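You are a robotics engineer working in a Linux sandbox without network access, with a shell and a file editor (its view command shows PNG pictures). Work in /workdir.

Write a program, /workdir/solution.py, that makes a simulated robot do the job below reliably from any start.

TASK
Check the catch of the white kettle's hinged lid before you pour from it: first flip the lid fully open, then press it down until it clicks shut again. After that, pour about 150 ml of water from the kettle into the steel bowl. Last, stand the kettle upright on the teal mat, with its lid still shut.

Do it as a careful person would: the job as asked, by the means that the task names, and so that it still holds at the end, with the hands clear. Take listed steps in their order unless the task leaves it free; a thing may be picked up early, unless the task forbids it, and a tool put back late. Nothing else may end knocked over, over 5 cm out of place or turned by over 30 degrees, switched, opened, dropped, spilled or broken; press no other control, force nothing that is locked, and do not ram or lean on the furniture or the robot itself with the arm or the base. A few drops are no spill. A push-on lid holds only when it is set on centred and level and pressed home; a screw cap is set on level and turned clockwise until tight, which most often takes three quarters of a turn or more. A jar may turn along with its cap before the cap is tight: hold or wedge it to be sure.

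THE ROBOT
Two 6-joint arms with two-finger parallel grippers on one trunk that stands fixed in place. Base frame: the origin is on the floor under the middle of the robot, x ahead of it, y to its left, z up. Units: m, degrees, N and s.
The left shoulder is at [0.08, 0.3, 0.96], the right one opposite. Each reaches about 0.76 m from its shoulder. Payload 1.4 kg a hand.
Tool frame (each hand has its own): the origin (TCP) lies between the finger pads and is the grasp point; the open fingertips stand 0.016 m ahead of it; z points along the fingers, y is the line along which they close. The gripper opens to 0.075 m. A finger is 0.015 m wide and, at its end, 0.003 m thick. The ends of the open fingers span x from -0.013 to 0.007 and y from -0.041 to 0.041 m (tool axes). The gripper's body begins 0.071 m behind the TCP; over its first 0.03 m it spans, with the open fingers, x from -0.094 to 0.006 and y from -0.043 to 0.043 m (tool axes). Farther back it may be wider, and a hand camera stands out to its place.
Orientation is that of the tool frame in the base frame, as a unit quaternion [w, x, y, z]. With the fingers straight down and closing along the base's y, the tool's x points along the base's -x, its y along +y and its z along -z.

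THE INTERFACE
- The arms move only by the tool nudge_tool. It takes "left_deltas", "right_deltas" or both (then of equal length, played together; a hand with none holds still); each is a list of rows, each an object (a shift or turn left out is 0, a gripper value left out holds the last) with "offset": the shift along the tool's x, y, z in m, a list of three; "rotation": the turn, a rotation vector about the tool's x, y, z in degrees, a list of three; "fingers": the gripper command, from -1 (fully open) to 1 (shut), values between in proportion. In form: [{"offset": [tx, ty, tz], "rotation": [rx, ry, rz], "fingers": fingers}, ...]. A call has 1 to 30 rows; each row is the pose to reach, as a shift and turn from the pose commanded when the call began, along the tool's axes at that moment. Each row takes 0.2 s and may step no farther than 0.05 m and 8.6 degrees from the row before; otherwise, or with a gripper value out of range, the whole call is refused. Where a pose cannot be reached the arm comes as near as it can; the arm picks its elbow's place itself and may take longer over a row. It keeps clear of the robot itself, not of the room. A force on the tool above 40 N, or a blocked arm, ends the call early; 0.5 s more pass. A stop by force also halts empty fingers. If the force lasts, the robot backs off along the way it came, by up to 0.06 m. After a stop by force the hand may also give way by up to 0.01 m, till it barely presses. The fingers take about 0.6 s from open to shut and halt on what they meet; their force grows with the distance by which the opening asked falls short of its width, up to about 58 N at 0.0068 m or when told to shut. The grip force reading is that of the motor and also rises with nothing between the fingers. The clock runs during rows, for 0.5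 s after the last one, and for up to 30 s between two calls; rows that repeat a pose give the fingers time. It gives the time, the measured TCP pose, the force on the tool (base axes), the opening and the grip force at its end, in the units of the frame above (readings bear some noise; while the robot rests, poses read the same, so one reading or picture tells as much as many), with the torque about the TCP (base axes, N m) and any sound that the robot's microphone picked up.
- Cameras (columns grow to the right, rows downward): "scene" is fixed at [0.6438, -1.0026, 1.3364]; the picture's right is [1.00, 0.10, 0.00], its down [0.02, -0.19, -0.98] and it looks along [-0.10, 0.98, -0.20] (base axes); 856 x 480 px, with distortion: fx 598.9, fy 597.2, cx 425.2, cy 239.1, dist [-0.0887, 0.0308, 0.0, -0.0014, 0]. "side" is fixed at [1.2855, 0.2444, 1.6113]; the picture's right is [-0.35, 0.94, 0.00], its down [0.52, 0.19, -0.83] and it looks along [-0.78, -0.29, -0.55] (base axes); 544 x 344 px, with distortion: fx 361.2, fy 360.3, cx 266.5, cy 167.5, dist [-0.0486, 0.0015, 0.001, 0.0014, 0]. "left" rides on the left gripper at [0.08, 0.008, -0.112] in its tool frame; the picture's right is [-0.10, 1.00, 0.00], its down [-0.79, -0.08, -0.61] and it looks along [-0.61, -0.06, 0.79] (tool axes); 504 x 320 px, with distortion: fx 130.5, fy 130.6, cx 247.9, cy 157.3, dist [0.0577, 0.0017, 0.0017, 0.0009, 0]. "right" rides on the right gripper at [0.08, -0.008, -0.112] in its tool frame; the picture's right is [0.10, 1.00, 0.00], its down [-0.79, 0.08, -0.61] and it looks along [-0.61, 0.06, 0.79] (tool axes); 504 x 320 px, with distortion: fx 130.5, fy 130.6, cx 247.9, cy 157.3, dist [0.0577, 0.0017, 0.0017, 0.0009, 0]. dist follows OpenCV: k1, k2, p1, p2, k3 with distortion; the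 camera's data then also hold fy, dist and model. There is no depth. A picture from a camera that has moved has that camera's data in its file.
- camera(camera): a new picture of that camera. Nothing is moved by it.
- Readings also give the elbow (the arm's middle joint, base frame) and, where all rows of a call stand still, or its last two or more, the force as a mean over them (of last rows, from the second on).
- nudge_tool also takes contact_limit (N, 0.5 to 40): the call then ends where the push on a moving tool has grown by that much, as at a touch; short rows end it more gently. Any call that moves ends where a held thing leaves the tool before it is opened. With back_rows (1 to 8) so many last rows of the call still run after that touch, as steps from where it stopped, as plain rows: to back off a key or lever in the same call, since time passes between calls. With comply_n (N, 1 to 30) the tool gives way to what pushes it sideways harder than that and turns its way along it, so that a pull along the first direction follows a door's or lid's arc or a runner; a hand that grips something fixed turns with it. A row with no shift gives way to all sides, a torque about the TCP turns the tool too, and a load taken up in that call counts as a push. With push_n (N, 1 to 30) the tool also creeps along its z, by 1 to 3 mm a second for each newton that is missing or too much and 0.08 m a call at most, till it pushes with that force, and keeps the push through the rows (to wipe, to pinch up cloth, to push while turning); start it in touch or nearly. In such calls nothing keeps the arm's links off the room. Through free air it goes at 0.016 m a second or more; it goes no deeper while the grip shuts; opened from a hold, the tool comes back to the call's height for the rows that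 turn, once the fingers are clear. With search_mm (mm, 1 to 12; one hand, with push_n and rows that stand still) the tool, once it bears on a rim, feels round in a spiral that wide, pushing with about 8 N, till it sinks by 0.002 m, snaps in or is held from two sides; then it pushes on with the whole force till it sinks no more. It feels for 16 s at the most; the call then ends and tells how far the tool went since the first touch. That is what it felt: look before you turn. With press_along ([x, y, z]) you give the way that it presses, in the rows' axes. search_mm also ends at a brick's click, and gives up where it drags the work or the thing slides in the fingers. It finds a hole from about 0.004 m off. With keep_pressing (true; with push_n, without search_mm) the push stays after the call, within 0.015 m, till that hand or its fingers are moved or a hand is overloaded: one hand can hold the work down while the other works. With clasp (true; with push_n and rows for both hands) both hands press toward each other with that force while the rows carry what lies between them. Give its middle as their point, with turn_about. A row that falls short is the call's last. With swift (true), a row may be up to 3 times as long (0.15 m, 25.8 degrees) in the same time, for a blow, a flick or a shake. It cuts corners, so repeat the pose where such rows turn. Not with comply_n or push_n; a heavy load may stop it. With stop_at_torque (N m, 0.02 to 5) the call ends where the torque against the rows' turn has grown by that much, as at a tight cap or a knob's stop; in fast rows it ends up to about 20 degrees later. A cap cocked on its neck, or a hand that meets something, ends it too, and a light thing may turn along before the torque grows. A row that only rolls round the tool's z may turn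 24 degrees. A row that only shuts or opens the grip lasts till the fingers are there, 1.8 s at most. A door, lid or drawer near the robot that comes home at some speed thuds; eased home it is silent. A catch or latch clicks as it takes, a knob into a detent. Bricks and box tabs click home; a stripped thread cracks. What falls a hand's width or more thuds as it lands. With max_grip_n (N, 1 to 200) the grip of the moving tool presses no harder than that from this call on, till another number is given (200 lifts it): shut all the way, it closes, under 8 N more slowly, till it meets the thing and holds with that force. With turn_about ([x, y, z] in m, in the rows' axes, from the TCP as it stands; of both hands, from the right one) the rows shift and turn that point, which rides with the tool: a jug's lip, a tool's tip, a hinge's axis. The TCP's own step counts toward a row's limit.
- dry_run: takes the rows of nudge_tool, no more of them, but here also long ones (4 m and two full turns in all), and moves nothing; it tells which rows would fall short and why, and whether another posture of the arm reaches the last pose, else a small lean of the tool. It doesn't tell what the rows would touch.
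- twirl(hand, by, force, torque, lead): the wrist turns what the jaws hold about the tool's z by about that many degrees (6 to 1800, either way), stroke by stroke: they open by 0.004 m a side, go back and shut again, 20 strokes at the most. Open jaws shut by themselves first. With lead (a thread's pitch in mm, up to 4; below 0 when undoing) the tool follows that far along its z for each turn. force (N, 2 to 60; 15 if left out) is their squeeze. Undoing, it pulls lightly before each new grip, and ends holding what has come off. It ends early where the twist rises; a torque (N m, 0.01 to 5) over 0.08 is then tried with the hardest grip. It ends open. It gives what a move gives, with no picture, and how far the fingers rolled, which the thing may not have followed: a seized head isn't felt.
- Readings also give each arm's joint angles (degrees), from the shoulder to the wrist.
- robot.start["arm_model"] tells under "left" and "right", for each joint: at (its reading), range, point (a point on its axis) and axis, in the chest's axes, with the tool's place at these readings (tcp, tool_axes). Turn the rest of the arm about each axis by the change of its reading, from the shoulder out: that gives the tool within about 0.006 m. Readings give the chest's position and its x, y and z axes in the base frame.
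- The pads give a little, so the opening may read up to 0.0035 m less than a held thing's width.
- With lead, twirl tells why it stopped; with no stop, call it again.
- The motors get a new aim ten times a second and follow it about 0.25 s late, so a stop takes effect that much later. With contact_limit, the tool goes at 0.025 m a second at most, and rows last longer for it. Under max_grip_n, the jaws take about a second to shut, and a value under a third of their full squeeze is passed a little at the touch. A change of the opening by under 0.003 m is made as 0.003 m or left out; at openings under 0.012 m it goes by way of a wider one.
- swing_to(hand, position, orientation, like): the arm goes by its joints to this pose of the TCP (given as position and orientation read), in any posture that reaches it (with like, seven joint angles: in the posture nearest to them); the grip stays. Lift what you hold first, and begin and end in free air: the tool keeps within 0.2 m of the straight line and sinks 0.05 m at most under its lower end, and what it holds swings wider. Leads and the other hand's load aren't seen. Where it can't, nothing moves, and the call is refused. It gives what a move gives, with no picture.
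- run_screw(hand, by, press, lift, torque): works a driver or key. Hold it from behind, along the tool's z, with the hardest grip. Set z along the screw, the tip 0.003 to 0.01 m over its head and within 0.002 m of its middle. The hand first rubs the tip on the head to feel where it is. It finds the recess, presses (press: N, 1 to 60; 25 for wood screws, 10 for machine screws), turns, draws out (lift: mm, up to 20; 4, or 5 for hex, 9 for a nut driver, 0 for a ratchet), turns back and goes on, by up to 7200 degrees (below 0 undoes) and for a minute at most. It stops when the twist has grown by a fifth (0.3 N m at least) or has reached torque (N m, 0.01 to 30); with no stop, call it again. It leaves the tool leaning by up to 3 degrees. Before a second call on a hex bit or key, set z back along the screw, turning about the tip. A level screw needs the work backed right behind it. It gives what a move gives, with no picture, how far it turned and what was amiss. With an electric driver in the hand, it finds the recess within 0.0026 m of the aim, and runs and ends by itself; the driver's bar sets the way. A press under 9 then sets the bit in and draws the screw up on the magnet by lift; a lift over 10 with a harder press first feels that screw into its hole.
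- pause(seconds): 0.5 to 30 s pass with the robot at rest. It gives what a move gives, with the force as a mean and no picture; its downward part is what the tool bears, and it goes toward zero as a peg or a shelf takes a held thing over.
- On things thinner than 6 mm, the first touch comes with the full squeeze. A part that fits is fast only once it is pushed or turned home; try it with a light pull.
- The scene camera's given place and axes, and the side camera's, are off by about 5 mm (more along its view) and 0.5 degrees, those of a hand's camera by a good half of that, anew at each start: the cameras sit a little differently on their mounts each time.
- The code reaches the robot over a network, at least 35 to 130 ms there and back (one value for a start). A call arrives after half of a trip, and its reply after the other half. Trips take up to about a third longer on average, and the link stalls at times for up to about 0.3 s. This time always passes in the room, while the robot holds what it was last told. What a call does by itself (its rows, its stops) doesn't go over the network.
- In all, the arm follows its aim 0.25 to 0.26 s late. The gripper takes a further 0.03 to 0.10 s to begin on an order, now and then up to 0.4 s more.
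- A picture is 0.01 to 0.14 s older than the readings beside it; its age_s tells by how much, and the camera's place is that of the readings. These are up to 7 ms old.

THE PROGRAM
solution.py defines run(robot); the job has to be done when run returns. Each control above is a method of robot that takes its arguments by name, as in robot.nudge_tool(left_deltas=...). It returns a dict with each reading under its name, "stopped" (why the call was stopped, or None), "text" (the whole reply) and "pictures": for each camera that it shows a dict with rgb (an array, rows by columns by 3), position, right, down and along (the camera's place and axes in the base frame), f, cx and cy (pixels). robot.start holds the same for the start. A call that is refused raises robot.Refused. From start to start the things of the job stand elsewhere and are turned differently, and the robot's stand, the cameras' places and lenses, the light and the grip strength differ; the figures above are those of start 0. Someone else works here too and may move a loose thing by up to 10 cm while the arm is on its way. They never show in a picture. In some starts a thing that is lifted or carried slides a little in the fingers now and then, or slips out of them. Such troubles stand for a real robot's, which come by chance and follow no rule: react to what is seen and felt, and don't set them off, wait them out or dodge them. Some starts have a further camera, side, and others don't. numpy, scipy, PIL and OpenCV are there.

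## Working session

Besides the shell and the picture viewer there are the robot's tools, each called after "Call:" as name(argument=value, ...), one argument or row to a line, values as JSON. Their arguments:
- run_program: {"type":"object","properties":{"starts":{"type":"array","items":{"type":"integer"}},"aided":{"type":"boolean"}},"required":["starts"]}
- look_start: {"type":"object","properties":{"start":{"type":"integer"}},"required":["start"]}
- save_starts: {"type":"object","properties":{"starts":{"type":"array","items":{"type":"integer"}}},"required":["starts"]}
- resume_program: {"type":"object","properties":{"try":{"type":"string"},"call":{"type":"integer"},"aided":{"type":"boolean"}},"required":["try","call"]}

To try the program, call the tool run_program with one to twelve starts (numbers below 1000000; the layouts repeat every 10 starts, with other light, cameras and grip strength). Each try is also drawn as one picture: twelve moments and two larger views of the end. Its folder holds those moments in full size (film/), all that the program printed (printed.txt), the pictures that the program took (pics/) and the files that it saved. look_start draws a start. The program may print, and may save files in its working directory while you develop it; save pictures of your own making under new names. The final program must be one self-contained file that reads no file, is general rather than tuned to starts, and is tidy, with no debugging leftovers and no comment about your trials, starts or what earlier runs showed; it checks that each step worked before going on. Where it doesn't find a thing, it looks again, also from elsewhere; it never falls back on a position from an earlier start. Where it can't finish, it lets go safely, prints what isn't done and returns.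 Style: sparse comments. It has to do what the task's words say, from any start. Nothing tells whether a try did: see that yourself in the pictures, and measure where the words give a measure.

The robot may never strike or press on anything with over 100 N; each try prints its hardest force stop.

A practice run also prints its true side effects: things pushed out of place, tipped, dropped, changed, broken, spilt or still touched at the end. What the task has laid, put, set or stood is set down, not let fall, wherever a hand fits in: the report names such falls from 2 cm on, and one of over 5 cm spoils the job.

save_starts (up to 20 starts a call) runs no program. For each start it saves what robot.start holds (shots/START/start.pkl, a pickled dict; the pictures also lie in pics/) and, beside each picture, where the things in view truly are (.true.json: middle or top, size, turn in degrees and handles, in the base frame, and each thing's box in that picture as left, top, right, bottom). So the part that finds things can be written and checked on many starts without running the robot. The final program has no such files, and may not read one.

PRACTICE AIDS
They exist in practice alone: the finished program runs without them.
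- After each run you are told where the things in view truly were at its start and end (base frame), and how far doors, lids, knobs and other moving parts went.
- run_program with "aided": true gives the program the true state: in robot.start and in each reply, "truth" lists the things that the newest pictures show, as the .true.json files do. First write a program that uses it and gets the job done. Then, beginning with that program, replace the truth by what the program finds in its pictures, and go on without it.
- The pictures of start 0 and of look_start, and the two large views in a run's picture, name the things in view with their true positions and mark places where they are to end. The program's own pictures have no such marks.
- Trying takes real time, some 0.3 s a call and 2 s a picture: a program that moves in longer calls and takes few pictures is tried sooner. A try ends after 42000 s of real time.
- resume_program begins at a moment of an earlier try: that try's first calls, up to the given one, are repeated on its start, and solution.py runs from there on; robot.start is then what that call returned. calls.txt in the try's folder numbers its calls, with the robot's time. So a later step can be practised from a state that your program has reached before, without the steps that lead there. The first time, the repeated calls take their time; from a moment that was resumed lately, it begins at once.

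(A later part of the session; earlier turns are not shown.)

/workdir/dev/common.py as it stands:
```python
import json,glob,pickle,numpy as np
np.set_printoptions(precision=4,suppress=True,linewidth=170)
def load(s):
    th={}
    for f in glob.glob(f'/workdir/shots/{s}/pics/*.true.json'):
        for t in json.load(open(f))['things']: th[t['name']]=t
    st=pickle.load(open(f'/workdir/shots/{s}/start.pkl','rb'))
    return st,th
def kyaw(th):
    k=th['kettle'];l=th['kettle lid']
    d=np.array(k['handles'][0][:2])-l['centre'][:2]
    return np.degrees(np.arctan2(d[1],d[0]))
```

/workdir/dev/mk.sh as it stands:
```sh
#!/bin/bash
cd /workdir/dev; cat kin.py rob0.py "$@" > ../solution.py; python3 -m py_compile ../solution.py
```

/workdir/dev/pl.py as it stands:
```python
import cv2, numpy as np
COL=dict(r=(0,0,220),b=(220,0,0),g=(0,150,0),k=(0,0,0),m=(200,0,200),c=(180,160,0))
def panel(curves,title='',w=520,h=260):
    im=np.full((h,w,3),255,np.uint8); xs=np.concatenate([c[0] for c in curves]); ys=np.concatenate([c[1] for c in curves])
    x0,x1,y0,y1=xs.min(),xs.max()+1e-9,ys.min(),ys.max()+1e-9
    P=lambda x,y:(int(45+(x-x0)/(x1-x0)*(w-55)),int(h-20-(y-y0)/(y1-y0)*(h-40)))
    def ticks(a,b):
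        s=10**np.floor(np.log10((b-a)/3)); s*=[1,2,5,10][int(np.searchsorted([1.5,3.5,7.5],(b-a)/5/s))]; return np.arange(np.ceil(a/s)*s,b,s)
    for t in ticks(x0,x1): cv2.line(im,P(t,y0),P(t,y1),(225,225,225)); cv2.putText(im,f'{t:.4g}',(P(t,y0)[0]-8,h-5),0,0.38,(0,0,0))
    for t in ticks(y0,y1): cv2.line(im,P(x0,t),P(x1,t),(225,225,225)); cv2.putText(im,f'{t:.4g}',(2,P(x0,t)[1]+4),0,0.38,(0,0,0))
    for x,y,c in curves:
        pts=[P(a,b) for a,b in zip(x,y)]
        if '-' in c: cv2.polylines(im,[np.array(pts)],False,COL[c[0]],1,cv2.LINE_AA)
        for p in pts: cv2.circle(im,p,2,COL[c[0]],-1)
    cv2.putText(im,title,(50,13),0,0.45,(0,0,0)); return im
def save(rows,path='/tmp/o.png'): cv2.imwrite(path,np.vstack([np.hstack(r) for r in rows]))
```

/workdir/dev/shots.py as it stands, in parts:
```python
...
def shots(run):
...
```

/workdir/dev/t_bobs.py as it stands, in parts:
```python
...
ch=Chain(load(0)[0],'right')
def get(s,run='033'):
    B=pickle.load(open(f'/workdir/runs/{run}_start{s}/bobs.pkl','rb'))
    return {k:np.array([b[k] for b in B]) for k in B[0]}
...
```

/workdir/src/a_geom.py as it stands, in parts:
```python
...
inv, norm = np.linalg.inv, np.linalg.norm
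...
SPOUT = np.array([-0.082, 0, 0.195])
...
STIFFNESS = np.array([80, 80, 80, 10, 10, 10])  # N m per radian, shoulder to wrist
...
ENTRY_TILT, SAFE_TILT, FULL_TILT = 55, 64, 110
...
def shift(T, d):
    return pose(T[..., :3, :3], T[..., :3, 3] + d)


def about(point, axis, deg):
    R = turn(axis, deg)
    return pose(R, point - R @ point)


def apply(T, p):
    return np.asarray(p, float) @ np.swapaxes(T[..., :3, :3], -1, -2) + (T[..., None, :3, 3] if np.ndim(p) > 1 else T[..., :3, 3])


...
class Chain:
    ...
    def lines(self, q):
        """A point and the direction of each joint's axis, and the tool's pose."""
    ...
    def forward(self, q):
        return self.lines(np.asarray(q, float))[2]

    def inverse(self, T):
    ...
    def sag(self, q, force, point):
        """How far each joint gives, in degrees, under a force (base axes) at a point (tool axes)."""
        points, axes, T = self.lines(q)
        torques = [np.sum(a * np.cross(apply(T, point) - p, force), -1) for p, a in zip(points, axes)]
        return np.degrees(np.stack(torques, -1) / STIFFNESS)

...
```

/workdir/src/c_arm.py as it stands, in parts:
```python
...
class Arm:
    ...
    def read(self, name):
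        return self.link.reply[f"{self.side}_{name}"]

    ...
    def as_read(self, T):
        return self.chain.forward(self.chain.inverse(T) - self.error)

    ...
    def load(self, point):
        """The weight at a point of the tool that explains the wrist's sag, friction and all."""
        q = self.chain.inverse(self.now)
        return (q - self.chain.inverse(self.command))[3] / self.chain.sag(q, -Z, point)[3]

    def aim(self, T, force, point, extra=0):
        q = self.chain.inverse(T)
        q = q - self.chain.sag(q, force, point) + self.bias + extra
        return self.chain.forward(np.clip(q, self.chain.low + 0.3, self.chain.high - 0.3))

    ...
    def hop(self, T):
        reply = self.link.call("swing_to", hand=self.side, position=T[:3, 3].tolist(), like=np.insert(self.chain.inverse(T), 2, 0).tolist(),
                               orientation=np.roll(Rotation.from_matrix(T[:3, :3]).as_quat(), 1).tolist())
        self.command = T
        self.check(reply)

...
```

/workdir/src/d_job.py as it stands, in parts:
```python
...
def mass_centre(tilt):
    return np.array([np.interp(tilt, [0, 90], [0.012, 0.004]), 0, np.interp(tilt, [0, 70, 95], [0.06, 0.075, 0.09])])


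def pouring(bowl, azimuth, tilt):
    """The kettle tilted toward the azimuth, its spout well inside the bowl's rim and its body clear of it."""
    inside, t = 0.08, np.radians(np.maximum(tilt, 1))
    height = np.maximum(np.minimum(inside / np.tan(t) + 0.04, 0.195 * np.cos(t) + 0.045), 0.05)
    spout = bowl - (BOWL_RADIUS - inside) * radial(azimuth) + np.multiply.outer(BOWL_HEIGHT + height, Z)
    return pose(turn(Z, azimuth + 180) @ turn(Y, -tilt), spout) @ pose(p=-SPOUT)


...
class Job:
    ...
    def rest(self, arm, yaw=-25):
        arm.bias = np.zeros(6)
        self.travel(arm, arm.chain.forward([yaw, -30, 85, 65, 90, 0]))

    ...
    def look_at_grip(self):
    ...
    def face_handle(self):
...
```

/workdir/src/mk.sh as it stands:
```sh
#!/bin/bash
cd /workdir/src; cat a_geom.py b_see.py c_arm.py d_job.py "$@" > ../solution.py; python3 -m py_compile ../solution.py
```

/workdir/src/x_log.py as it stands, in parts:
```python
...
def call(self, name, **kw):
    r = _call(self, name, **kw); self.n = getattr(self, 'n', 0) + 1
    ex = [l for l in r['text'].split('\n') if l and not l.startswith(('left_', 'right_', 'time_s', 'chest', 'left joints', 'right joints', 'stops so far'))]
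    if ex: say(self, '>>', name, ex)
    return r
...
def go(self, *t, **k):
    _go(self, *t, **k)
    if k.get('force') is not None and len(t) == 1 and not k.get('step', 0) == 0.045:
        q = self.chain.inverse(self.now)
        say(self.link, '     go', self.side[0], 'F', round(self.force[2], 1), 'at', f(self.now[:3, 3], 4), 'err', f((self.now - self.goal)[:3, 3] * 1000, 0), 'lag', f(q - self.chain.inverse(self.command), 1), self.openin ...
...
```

```bash
cd /workdir
cd src; cat > x_exp3.py <<'E'
ENTRY_TILT = SAFE_TILT = 55
def check_lid(self):
    self.face_handle(); self.rest(self.left)
Job.check_lid = check_lid
def dose(self, azimuth, wanted):
    arm = self.holder; B = []
    def bob(tag, tilt, side, amp):
        arm.goal, arm.point = arm.as_read(shift(pouring(self.bowl, azimuth, 64) @ about(SPOUT, Y, 64 - tilt), 0.04 * Z) @ held), apply(inv(held), mass_centre(tilt))
        arm.hop(shift(arm.aim(arm.goal, arm.force, arm.point), amp * side * Z)); qs = [arm.chain.inverse(arm.now)]; ts = [self.link.time]
        for _ in range(2): self.link.call('pause', seconds=0.5); qs.append(arm.chain.inverse(arm.now)); ts.append(self.link.time)
        B.append(dict(tag=tag, side=side, q=qs, cmd=arm.chain.inverse(arm.command), held=held, error=arm.error, tilt=tilt, amp=amp, t=ts, force=arm.read('wrist_force'), moment=arm.read('moment')))
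    held = self.held
    for tag, amp in enumerate((0.007, 0.004, 0.011)):
        for k in range(14): bob(2 * tag, 42, (-1) ** k, amp)
        for k in range(16): bob(2 * tag + 1, 42 + 1.0 * k, (-1) ** k, amp)
    for k in range(12):
        self.look_at_grip(); self.held = held; bob(6, 50, (-1) ** k, 0.007)
    pickle.dump(B, open('bobs.pkl', 'wb')); raise SystemExit
Job.dose = dose
E
./mk.sh x_log.py x_exp3.py
```

```text
(no output)
```

Call:
run_program(
  starts=[119,121,127,142,103,124],
  aided=true,
)

```text
start 119: the program ran to its end; ended at 373 s after 390 calls; force stops 0; side effects: kettle tipped; kettle is still touched; picture: runs/039_start119/film.png
truly, at the start (base frame, m): kettle lid middle [0.5, 0.165, 1.099], turned to -0.0 degrees (shut 0.0, open 82.0); kettle middle [0.476, 0.151, 0.998], turned -150.0 degrees; steel mixing bowl middle [0.647, -0.166, 0.962], turned 154.0 degrees; silicone mat middle [0.7, 0.171, 0.903], turned -90.0 degrees; kettle switch middle [0.406, 0.222, 0.922], turned to -0.0 degrees (shut 0.0, open 14.0); silicone spatula middle [0.468, -0.581, 0.906], turned -90.0 degrees; medium glass beaker middle [0.701, 0.35, 0.947], turned -102.0 degrees
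truly, at the end (base frame, m): kettle lid middle [0.604, -0.068, 1.197], turned to -0.0 degrees (shut 0.0, open 82.0); kettle middle [0.553, 0.011, 1.152], turned 125.0 degrees; steel mixing bowl middle [0.647, -0.166, 0.962], turned 154.0 degrees; silicone mat middle [0.7, 0.171, 0.903], turned -90.0 degrees; kettle switch middle [0.594, 0.126, 1.122], turned to -0.0 degrees (shut 0.0, open 14.0); medium glass beaker middle [0.701, 0.35, 0.947], turned -102.0 degrees
truly, parts that move: kettle lid turns from 0 (shut) to 82 (open) degrees: -0 at the start, -0 to -0 on the way, -0 at the end; kettle switch turns from 0 (shut) to 14 (open) degrees: -0 at the start, -0 to -0 on the way, -0 at the end

start 121: the program ran to its end; ended at 395 s after 422 calls; force stops 0; side effects: kettle tipped; kettle is still touched; picture: runs/039_start121/film.png
truly, at the start (base frame, m): kettle lid middle [0.472, 0.164, 1.099], turned to -0.0 degrees (shut 0.0, open 82.0); kettle middle [0.491, 0.144, 0.998], turned -45.0 degrees; steel mixing bowl middle [0.498, -0.234, 0.962], turned -78.0 degrees; silicone mat middle [0.7, 0.044, 0.903], turned -90.0 degrees; silicone spatula middle [0.468, -0.531, 0.906], turned -90.0 degrees; kettle switch middle [0.44, 0.058, 0.922], turned to -0.0 degrees (shut 0.0, open 14.0); medium glass beaker middle [0.701, 0.223, 0.947], turned -102.0 degrees; rinsing beaker middle [0.724, 0.35, 0.963], turned -82.0 degrees; cream jar lid middle [0.665, -0.55, 0.949], turned -80.0 degrees
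truly, at the end (base frame, m): kettle lid middle [0.504, -0.131, 1.204], turned to -0.0 degrees (shut 0.0, open 82.0); kettle middle [0.491, -0.039, 1.156], turned 98.0 degrees; steel mixing bowl middle [0.498, -0.234, 0.962], turned -78.0 degrees; silicone mat middle [0.7, 0.044, 0.903], turned -90.0 degrees; kettle switch middle [0.575, 0.046, 1.122], turned to -0.0 degrees (shut 0.0, open 14.0); medium glass beaker middle [0.701, 0.223, 0.947], turned -102.0 degrees
truly, parts that move: kettle lid turns from 0 (shut) to 82 (open) degrees: -0 at the start, -0 to -0 on the way, -0 at the end; kettle switch turns from 0 (shut) to 14 (open) degrees: -0 at the start, -0 to -0 on the way, -0 at the end

start 127: the program ran to its end; ended at 389 s after 394 calls; force stops 0; side effects: kettle tipped; kettle is still touched; picture: runs/039_start127/film.png
truly, at the start (base frame, m): kettle lid middle [0.424, 0.178, 1.099], turned to -0.0 degrees (shut 0.0, open 82.0); kettle middle [0.417, 0.15, 0.998], turned -102.0 degrees; steel mixing bowl middle [0.461, -0.22, 0.962], turned -34.0 degrees; silicone mat middle [0.709, 0.119, 0.903], turned -155.0 degrees; kettle switch middle [0.318, 0.148, 0.922], turned to -0.0 degrees (shut 0.0, open 14.0); silicone spatula middle [0.468, -0.581, 0.906], turned -90.0 degrees; medium glass beaker middle [0.701, 0.312, 0.947], turned -102.0 degrees; rinsing beaker middle [0.724, 0.439, 0.963], turned -82.0 degrees
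truly, at the end (base frame, m): kettle lid middle [0.485, -0.117, 1.2], turned to -0.0 degrees (shut 0.0, open 82.0); kettle middle [0.489, -0.023, 1.155], turned 91.0 degrees; steel mixing bowl middle [0.461, -0.22, 0.962], turned -34.0 degrees; silicone mat middle [0.709, 0.119, 0.903], turned -155.0 degrees; kettle switch middle [0.588, 0.049, 1.127], turned to -0.0 degrees (shut 0.0, open 14.0); medium glass beaker middle [0.701, 0.312, 0.947], turned -102.0 degrees
truly, parts that move: kettle lid turns from 0 (shut) to 82 (open) degrees: -0 at the start, -0 to -0 on the way, -0 at the end; kettle switch turns from 0 (shut) to 14 (open) degrees: -0 at the start, -0 to -0 on the way, -0 at the end

start 142: the program ran to its end; ended at 359 s after 372 calls; force stops 0; side effects: kettle tipped; kettle is still touched; picture: runs/039_start142/film.png
truly, at the start (base frame, m): kettle lid middle [0.484, 0.241, 1.099], turned to -0.0 degrees (shut 0.0, open 82.0); kettle middle [0.456, 0.24, 0.998], turned -177.0 degrees; steel mixing bowl middle [0.546, -0.155, 0.962], turned -142.0 degrees; silicone mat middle [0.713, 0.143, 0.903], turned 102.0 degrees; silicone spatula middle [0.468, -0.481, 0.906], turned -90.0 degrees; kettle switch middle [0.427, 0.336, 0.922], turned to -0.0 degrees (shut 0.0, open 14.0); cream jar lid middle [0.665, -0.5, 0.949], turned -80.0 degrees; cream jar middle [0.665, -0.5, 0.926], turned -80.0 degrees; cream jar lid middle [0.645, -0.625, 0.949], turned -60.0 degrees
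truly, at the end (base frame, m): kettle lid middle [0.523, -0.048, 1.196], turned to -0.0 degrees (shut 0.0, open 82.0); kettle middle [0.49, 0.039, 1.15], turned 111.0 degrees; steel mixing bowl middle [0.546, -0.155, 0.962], turned -142.0 degrees; silicone mat middle [0.713, 0.143, 0.903], turned 102.0 degrees; kettle switch middle [0.555, 0.141, 1.117], turned to -0.0 degrees (shut 0.0, open 14.0); medium glass beaker middle [0.701, 0.321, 0.947], turned -102.0 degrees
truly, parts that move: kettle lid turns from 0 (shut) to 82 (open) degrees: -0 at the start, -0 to -0 on the way, -0 at the end; kettle switch turns from 0 (shut) to 14 (open) degrees: -0 at the start, -0 to -0 on the way, -0 at the end

start 103: the program ran to its end; ended at 354 s after 368 calls; force stops 0; side effects: kettle tipped; kettle is still touched; picture: runs/039_start103/film.png
truly, at the start (base frame, m): kettle lid middle [0.448, 0.152, 1.099], turned to -0.0 degrees (shut 0.0, open 82.0); kettle middle [0.42, 0.159, 0.998], turned 167.0 degrees; steel mixing bowl middle [0.582, -0.218, 0.962], turned 85.0 degrees; silicone mat middle [0.743, 0.044, 0.903], turned -3.0 degrees; kettle switch middle [0.419, 0.259, 0.922], turned to -0.0 degrees (shut 0.0, open 14.0); silicone spatula middle [0.468, -0.531, 0.906], turned -90.0 degrees; medium glass beaker middle [0.701, 0.248, 0.947], turned -102.0 degrees; rinsing beaker middle [0.724, 0.375, 0.963], turned -82.0 degrees; cream jar lid middle [0.665, -0.55, 0.949], turned -80.0 degrees
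truly, at the end (base frame, m): kettle lid middle [0.562, -0.111, 1.204], turned to -0.0 degrees (shut 0.0, open 82.0); kettle middle [0.536, -0.02, 1.159], turned 110.0 degrees; steel mixing bowl middle [0.582, -0.218, 0.962], turned 85.0 degrees; silicone mat middle [0.743, 0.044, 0.903], turned -3.0 degrees; kettle switch middle [0.608, 0.079, 1.131], turned to -0.0 degrees (shut 0.0, open 14.0); medium glass beaker middle [0.701, 0.248, 0.947], turned -102.0 degrees
truly, parts that move: kettle lid turns from 0 (shut) to 82 (open) degrees: -0 at the start, -0 to -0 on the way, -0 at the end; kettle switch turns from 0 (shut) to 14 (open) degrees: -0 at the start, -0 to -0 on the way, -0 at the end

start 124: the program ran to its end; ended at 389 s after 398 calls; force stops 0; side effects: kettle tipped; kettle is still touched; picture: runs/039_start124/film.png
truly, at the start (base frame, m): kettle lid middle [0.493, 0.021, 1.099], turned to -0.0 degrees (shut 0.0, open 82.0); kettle middle [0.484, -0.006, 0.998], turned -109.0 degrees; steel mixing bowl middle [0.51, -0.353, 0.962], turned 2.0 degrees; silicone mat middle [0.7, -0.058, 0.903], turned -90.0 degrees; silicone spatula middle [0.468, -0.631, 0.906], turned -90.0 degrees; kettle switch middle [0.384, 0.004, 0.922], turned to -0.0 degrees (shut 0.0, open 14.0); rinsing beaker middle [0.724, 0.248, 0.963], turned -82.0 degrees; medium glass beaker middle [0.701, 0.121, 0.947], turned -102.0 degrees
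truly, at the end (base frame, m): kettle lid middle [0.54, -0.247, 1.201], turned to -0.0 degrees (shut 0.0, open 82.0); kettle middle [0.555, -0.153, 1.157], turned 82.0 degrees; steel mixing bowl middle [0.51, -0.353, 0.962], turned 2.0 degrees; silicone mat middle [0.7, -0.058, 0.903], turned -90.0 degrees; kettle switch middle [0.662, -0.095, 1.127], turned to -0.0 degrees (shut 0.0, open 14.0); medium glass beaker middle [0.701, 0.121, 0.947], turned -102.0 degrees
truly, parts that move: kettle lid turns from 0 (shut) to 82 (open) degrees: -0 at the start, -0 to -0 on the way, -0 at the end; kettle switch turns from 0 (shut) to 14 (open) degrees: -0 at the start, -0 to -0 on the way, -0 at the end
```

```bash
cd /workdir/dev; cat > t_fric3.py <<'E'
from t_bobs import *
from pl import *
import warnings; warnings.simplefilter('ignore')
rows=[]
for s in [119,121,127,142,103,124]:
    D=get(s,'039'); err=D['error'][0]; P=[]
    for j in range(3):
        q=D['q'][:,j]; L=(q-D['cmd'])[:,3]/np.array([ch.sag(qq+err,-Z,apply(inv(h),mass_centre(t)))[3] for qq,h,t in zip(q,D['held'],D['tilt'])])
        x=np.arange(len(L)); C=[(x[D['side']==sd],L[D['side']==sd],c) for sd,c in ((1,'r-'),(-1,'b-'))]; C.append((x[1:],(L[1:]+L[:-1])/2,'g-'))
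        P.append(panel(C,f'{s} after {j*0.5}'))
    rows.append(P)
    print(s,D['t'][20:23])
    S=[x for x in pickle.load(open(f'/workdir/runs/039_start{s}/shots.pkl','rb')) if x['tag']=='grip'][-12:]
    print('   com',np.array([apply(inv(x['tool'])@x['K'],[0.006,0,0.074]) for x in S]).T.round(4)*1000)
save(rows)
E
python3 t_fric3.py
```

```text
119 [[124.8 125.8 126.9]
 [127.8 128.8 129.9]
 [130.8 131.9 132.9]]
   com [[  16.5   17.1   16.6   16.8   17.2   16.9   17.    17.2   17.2   16.8   17.    17. ]
 [-119.5 -119.2 -119.2 -119.2 -119.3 -119.2 -119.  -119.1 -119.2 -119.3 -118.9 -119.3]
 [ -12.7  -15.2  -14.7  -15.4  -15.1  -14.5  -15.5  -15.8  -15.1  -15.7  -15.5  -14.6]]
121 [[155.  156.1 157.1]
 [157.9 159.  160. ]
 [160.8 161.9 162.9]]
   com [[  12.3   14.4   14.1   14.7   13.3   14.    13.7   12.9   13.5   12.4   13.9   12.8]
 [-122.  -120.6 -121.2 -120.7 -121.4 -121.2 -121.4 -121.9 -121.3 -121.8 -121.4 -121.8]
 [ -12.8  -17.8  -14.9  -17.9  -14.5  -15.2  -14.9  -12.9  -14.3  -12.5  -14.6  -12.9]]
127 [[135.4 136.5 137.6]
 [138.4 139.5 140.6]
 [141.5 142.6 143.7]]
   com [[  15.7   15.4   15.5   15.1   15.5   15.5   15.7   15.6   15.7   15.8   15.8   15.4]
 [-120.7 -120.7 -120.9 -120.9 -120.5 -120.7 -120.9 -120.7 -120.6 -120.6 -120.6 -121. ]
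 [ -12.1  -12.   -12.7  -12.3  -12.5  -12.5  -12.1  -12.7  -12.6  -12.4  -12.7  -12.6]]
142 [[109.5 110.6 111.7]
 [112.6 113.7 114.7]
 [115.6 116.7 117.7]]
   com [[  21.    21.8   23.2   21.9   23.8   21.8   20.8   21.6   21.    21.7   21.5   21.7]
 [-121.3 -121.5 -120.6 -121.5 -120.4 -121.4 -121.7 -120.9 -121.7 -121.4 -122.  -121.3]
 [ -15.6  -15.3  -17.6  -16.1  -18.6  -16.2  -14.7  -16.1  -14.8  -16.2  -14.9  -14.9]]
103 [[105.6 106.7 107.8]
 [108.7 109.7 110.8]
 [111.7 112.8 113.8]]
   com [[  15.5   15.2   14.9   15.6   14.8   15.2   14.9   15.3   15.5   15.6   15.3   15.4]
 [-119.2 -119.  -119.2 -119.3 -119.1 -119.1 -119.3 -119.4 -119.1 -119.1 -119.2 -119. ]
 [ -10.3  -10.    -9.5   -9.7   -9.6   -9.6   -9.7   -9.8  -10.2   -9.9   -9.9   -9.5]]
124 [[137.5 138.6 139.7]
 [140.6 141.7 142.8]
 [143.6 144.7 145.8]]
   com [[  21.7   22.2   22.1   22.3   22.    22.2   21.8   22.5   21.6   21.5   21.6   21.4]
 [-122.  -121.6 -121.6 -121.7 -121.8 -122.  -121.5 -121.7 -122.2 -122.4 -122.1 -122.2]
 [ -18.3  -18.7  -18.5  -18.   -18.5  -18.5  -18.5  -18.8  -17.4  -17.7  -17.9  -17.6]]
```

View /tmp/o.png

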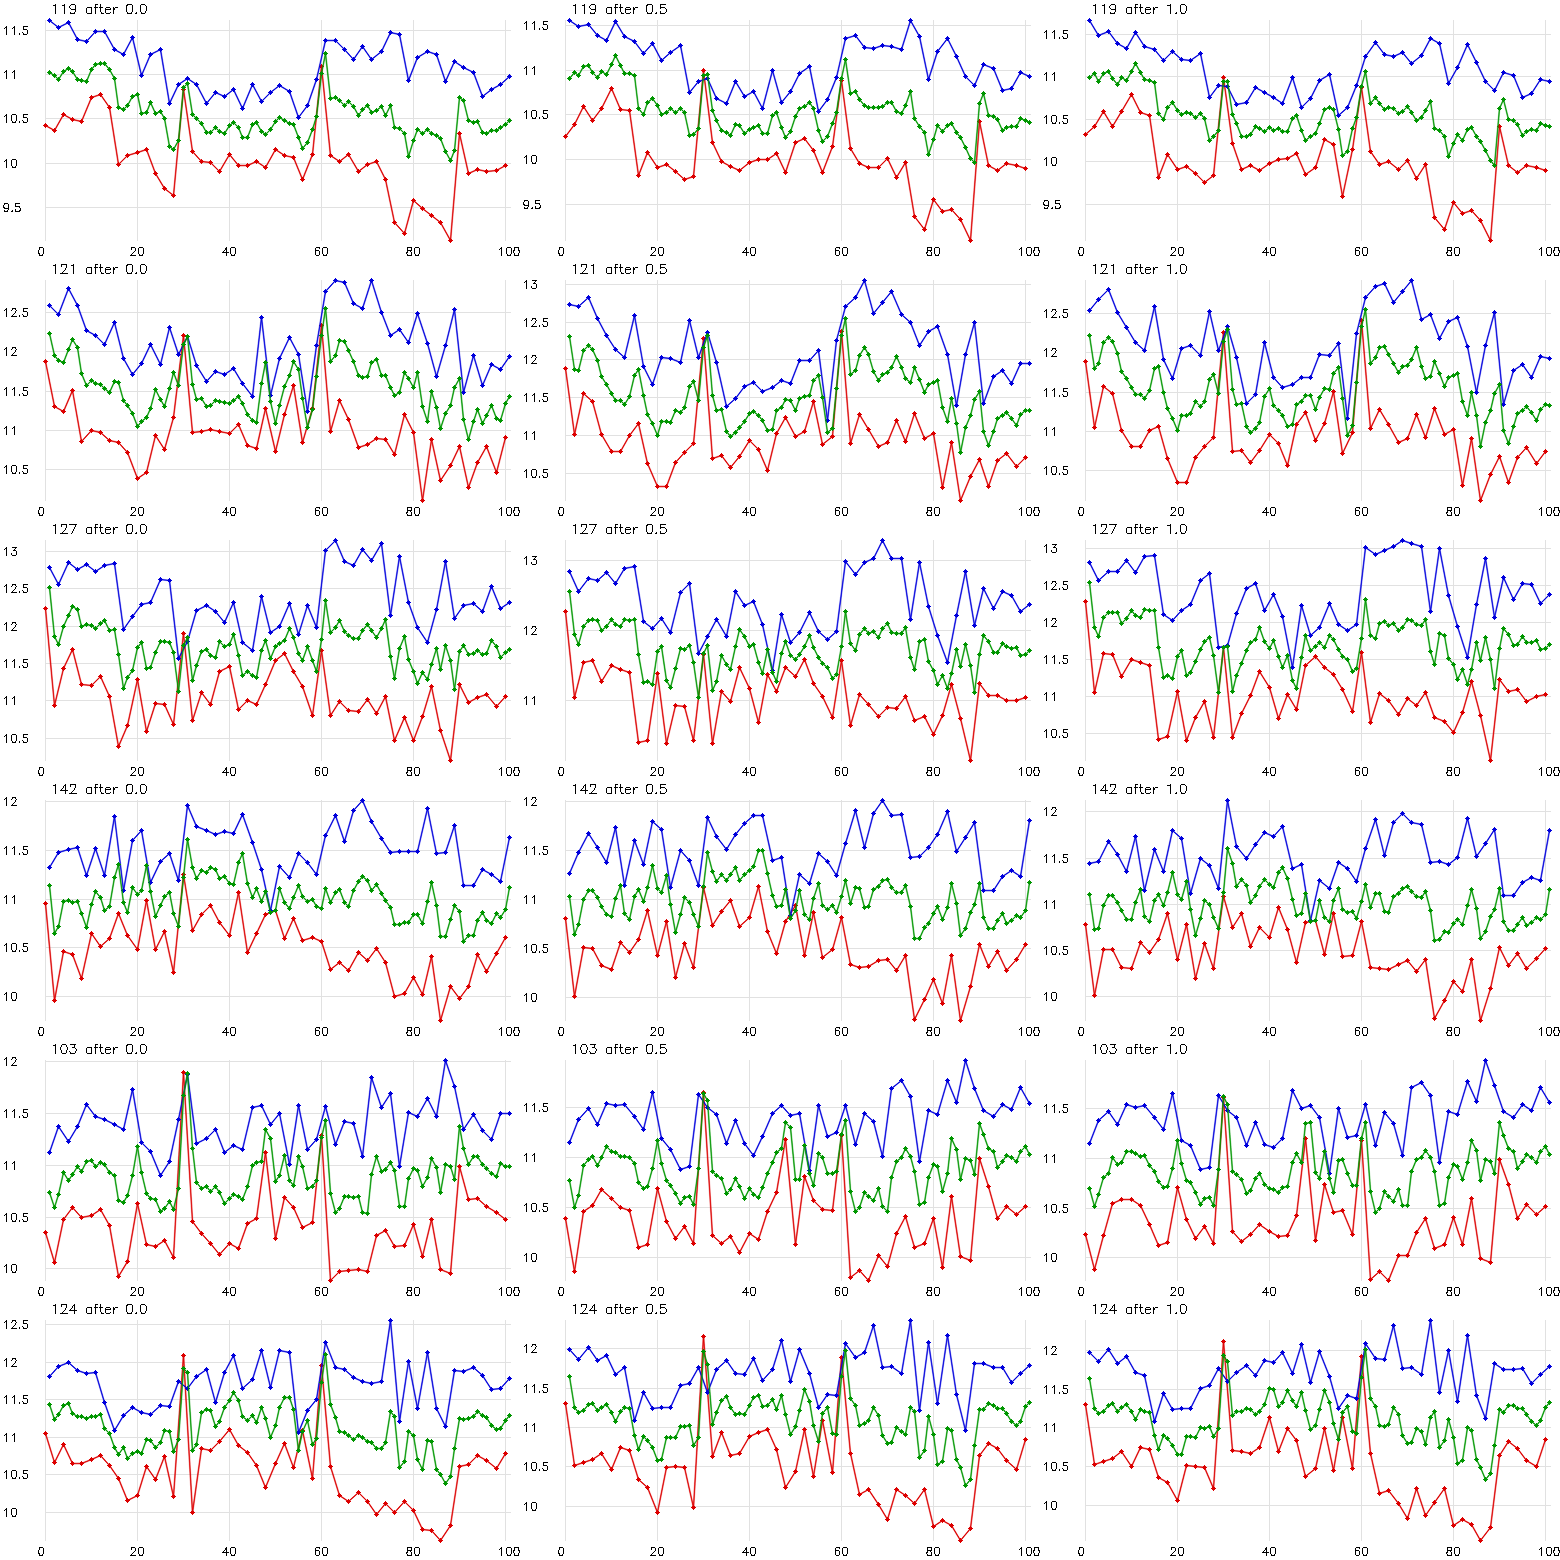

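```bash
cd /workdir/dev; cat > t_fric4.py <<'E'
from t_bobs import *
from pl import *
import warnings; warnings.simplefilter('ignore')
rows=[]
for s in [119,121,127,142,103,124]:
    D=get(s,'039'); err=D['error'][0]; P=[]; q=D['q'][:,2]
    lev=np.array([ch.sag(qq+err,-Z,apply(inv(h),mass_centre(t))) for qq,h,t in zip(q,D['held'],D['tilt'])])
    Pt,Ax,T=ch.lines(q); tau=np.stack([np.sum(a*(D['moment']+np.cross(T[:,:3,3]-p,D['force'])),-1) for p,a in zip(Pt,Ax)],-1)
    Lw=np.degrees(tau/STIFFNESS)/lev; Ll=(q-D['cmd'])/lev
    for L,nm in ((Ll[:,3],'lag'),(Lw[:,3],'wrench wrist'),(Lw[:,2],'wrench elbow')):
        x=np.arange(len(L)); C=[(x[D['side']==sd],L[D['side']==sd],c) for sd,c in ((1,'r-'),(-1,'b-'))]; C.append((x[1:],(L[1:]+L[:-1])/2,'g-'))
        P.append(panel(C,f'{s} {nm}'))
    rows.append(P); print(D['force'][3:6],D['moment'][3:6])
save(rows)
E
python3 t_fric4.py
```

```text
[[  4.8   1.7  -7.6]
 [ -2.6  -1.1 -12.9]
 [  4.6   2.6  -7.9]] [[0.65 0.33 0.04]
 [0.7  0.28 0.05]
 [0.63 0.35 0.01]]
[[  2.3   3.   -7.7]
 [ -3.9  -3.3 -12.6]
 [  1.4   1.3  -8.2]] [[ 0.73 -0.03  0.03]
 [ 0.8  -0.08  0.06]
 [ 0.73  0.02 -0.01]]
[[  2.4   2.1  -7.4]
 [ -2.8  -4.4 -14.8]
 [  3.2   3.3  -7.7]] [[ 0.65 -0.1   0.05]
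 [ 0.69 -0.15  0.04]
 [ 0.6  -0.1   0.03]]
[[  2.4   2.   -8.3]
 [ -3.9  -3.5 -13.9]
 [  2.4   1.8  -8.2]] [[ 0.73  0.14  0.  ]
 [ 0.76  0.11 -0.01]
 [ 0.69  0.13  0.01]]
[[  2.9   1.7  -8.7]
 [ -3.   -2.2 -13.3]
 [  3.    3.1  -8.4]] [[ 0.69  0.12 -0.01]
 [ 0.78  0.08  0.06]
 [ 0.67  0.12 -0.01]]
[[  2.3   1.9  -8.5]
 [ -4.3  -2.7 -13.6]
 [  2.4   1.   -8. ]] [[ 0.54 -0.23  0.02]
 [ 0.6  -0.35  0.06]
 [ 0.56 -0.25  0.03]]
```

View /tmp/o.png

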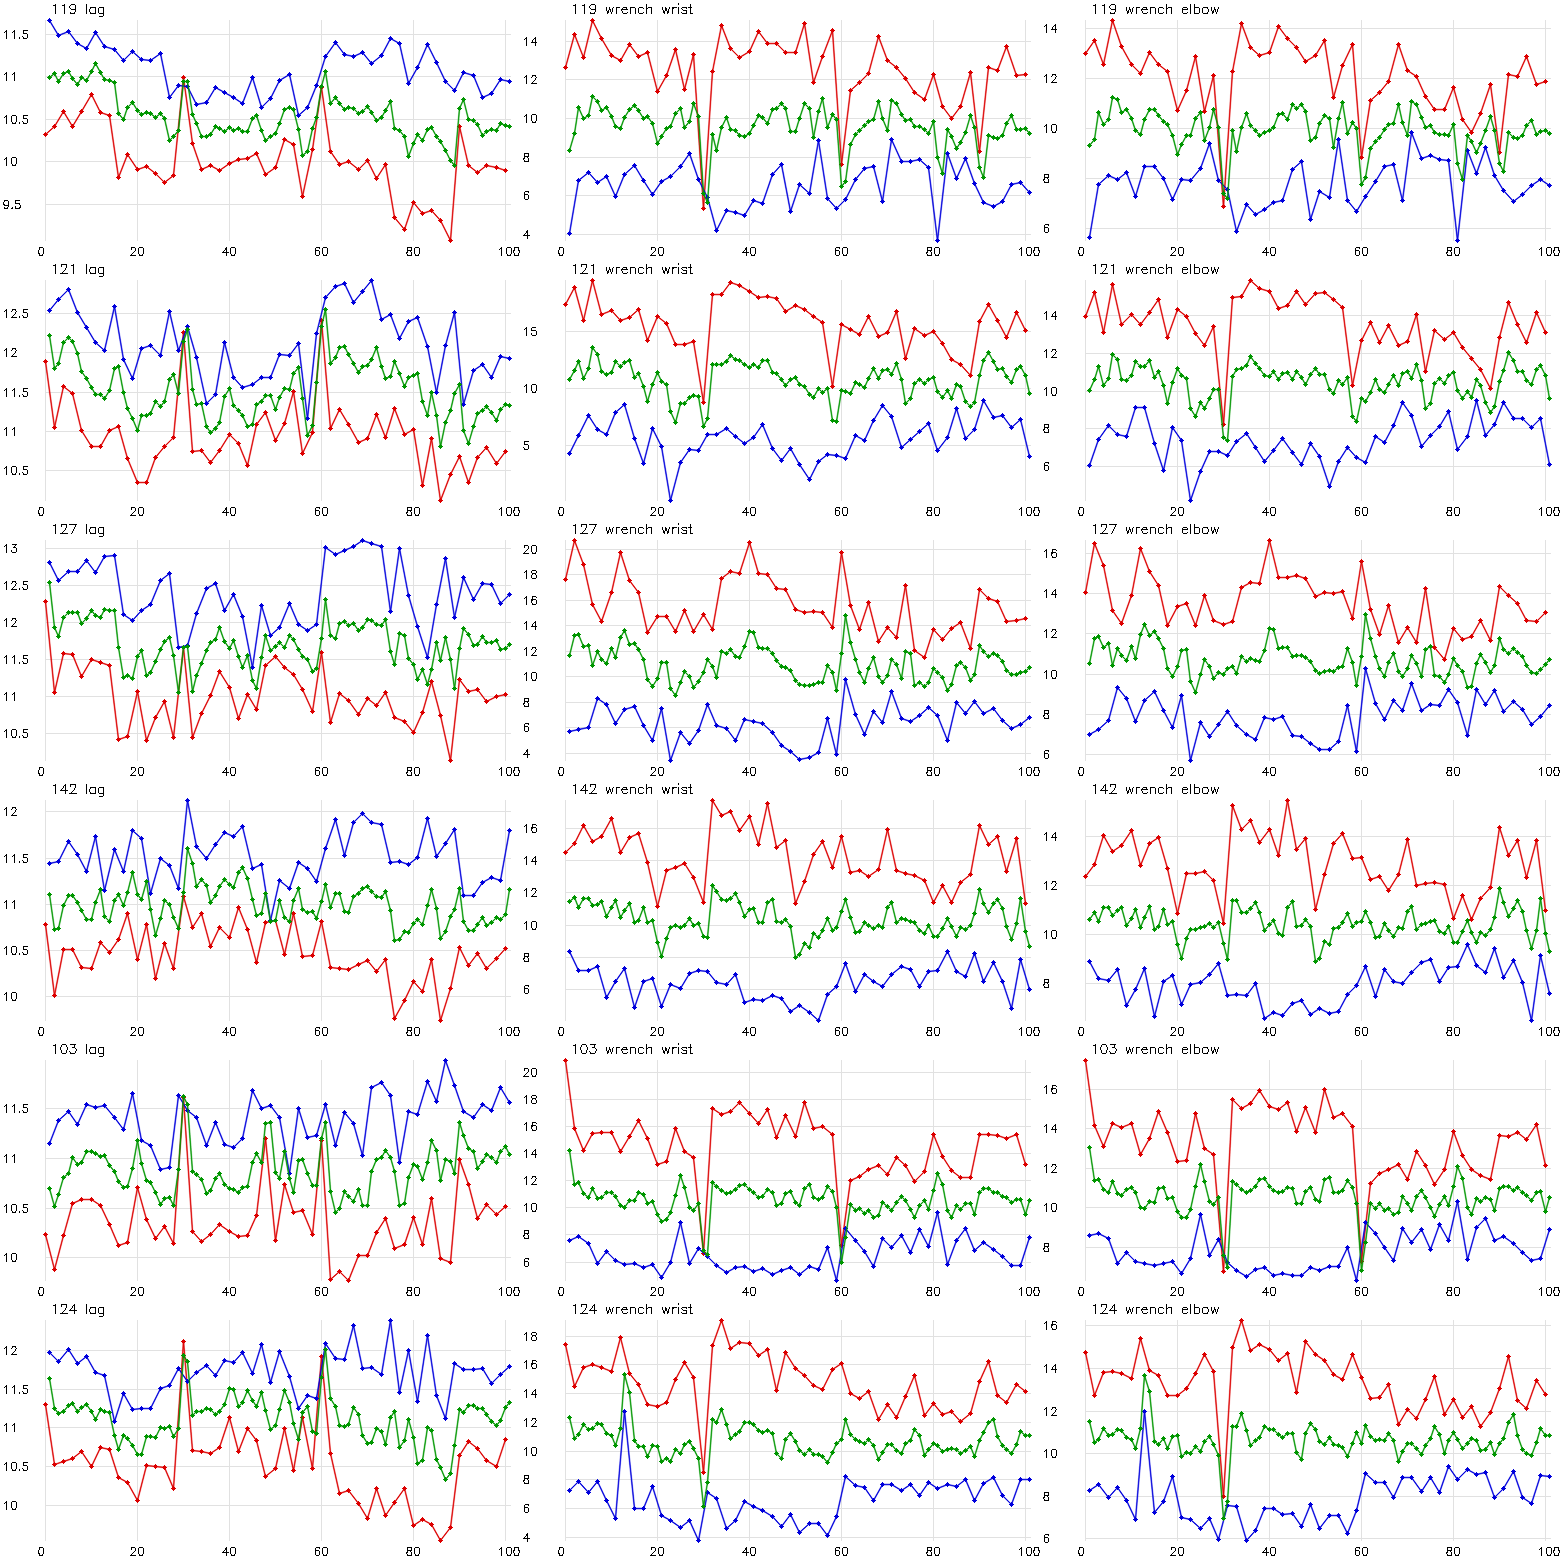

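```bash
cd /workdir/dev; cat > t_fric5.py <<'E'
from t_bobs import *
from pl import *
import warnings; warnings.simplefilter('ignore')
rows=[]
for s in [119,121,126,142,103,129]:
    D=get(s,'038'); q=D['q']; J=np.delete(D['joints'],2,1); err=D['error'][0]
    print(s,(q-J).mean(0),(q-J).std(0), D['joints'][5])
    lev=np.array([ch.sag(qq+err,-Z,apply(inv(h),mass_centre(t)))[3] for qq,h,t in zip(q,D['held'],D['tilt'])]); P=[]
    for L,nm in (((q-D['cmd'])[:,3]/lev,'pose'),((J-D['cmd'])[:,3]/lev,'joints'),((q-J)[:,3],'diff')):
        x=np.arange(len(L)); C=[(x[D['side']==sd],L[D['side']==sd],c) for sd,c in ((1,'r-'),(-1,'b-'))]; C.append((x[1:],(L[1:]+L[:-1])/2,'g-'))
        P.append(panel(C,f'{s} {nm}'))
    rows.append(P)
save(rows)
E
python3 t_fric5.py
```

```text
119 [ 0.03 -0.05  0.08 -0.04  0.03 -0.02] [0.04 0.06 0.11 0.11 0.07 0.05] [33.  15.6  0.  72.9  3.  73.5 45.9]
121 [ 0.   -0.01 -0.01  0.03  0.01  0.02] [0.04 0.05 0.09 0.1  0.08 0.06] [ 41.1   7.9   0.   81.7  11.3 113.4  53.2]
126 [ 0.02 -0.07  0.08 -0.01  0.03 -0.  ] [0.04 0.05 0.09 0.1  0.07 0.06] [ 43.    9.6   0.   80.9   5.8 119.6  50.8]
142 [ 0.    0.03 -0.03  0.01  0.   -0.01] [0.04 0.05 0.1  0.1  0.08 0.05] [ 44.5  14.    0.   76.2   7.4 101.4  55. ]
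103 [-0.02  0.01 -0.03  0.01 -0.02 -0.02] [0.04 0.05 0.1  0.1  0.08 0.05] [35.2 12.8  0.  75.9  5.5 92.1 48.5]
129 [ 0.01 -0.03  0.06 -0.03  0.02  0.01] [0.04 0.05 0.12 0.1  0.08 0.06] [34.3 19.7  0.  70.7 -0.5 80.2 47.6]
```

View /tmp/o.png

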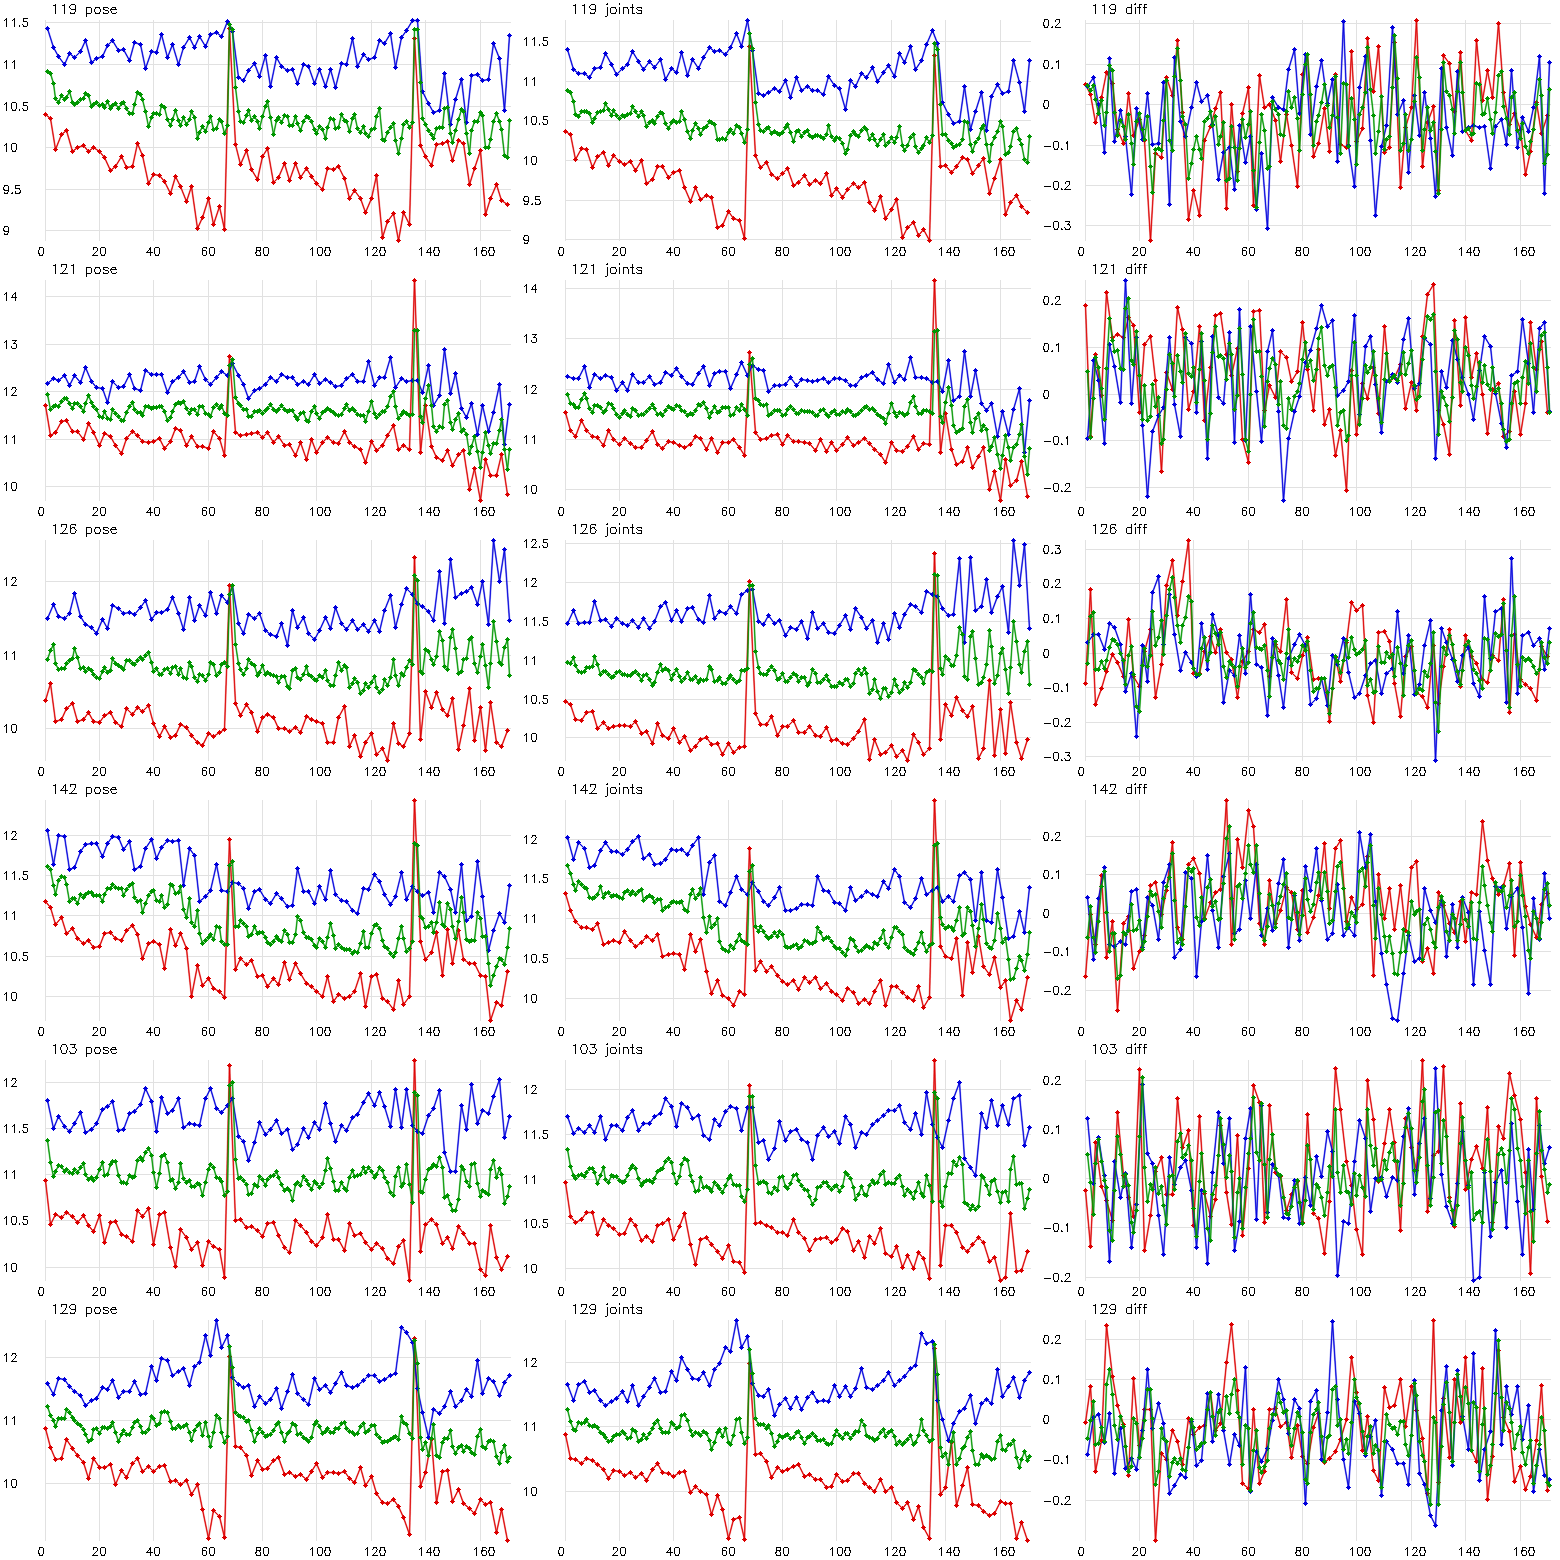

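```bash
cd /workdir/src; cat > x_exp4.py <<'E'
def run(robot):
    job = Job(robot); arm = job.right; B = []
    q0 = np.array([-20, 0, 75, -5, 105, 70.])
    arm.go(arm.chain.forward([-30, -10, 70, 30, 90, 30]), arm.chain.forward(q0), by_joints=True, step=0.038)
    def bob(tag, side, q, again=0):
        arm.hop(arm.chain.forward(q)); J = [np.delete(arm.read('joint angles'), 2)]; t = [job.link.time]
        for _ in range(again): arm.hop(arm.command); J.append(np.delete(arm.read('joint angles'), 2)); t.append(job.link.time)
        B.append(dict(tag=tag, side=side, cmd=q, J=J, t=t))
    up = np.array([0, 0.8, -2.6, 1.8, 0, 0])
    tag = 0
    for amp in (1, 2):
        for trend in (0 * up, np.array([-0.5, -0.5, 0.8, -0.4, -0.5, 0.9])):
            for k in range(16): bob(tag, (-1) ** k, q0 + amp * up * (-1) ** k + k * trend, 1)
            tag += 1
    pickle.dump(B, open('bobs.pkl', 'wb'))
E
./mk.sh x_log.py x_exp4.py
```

```text
(no output)
```

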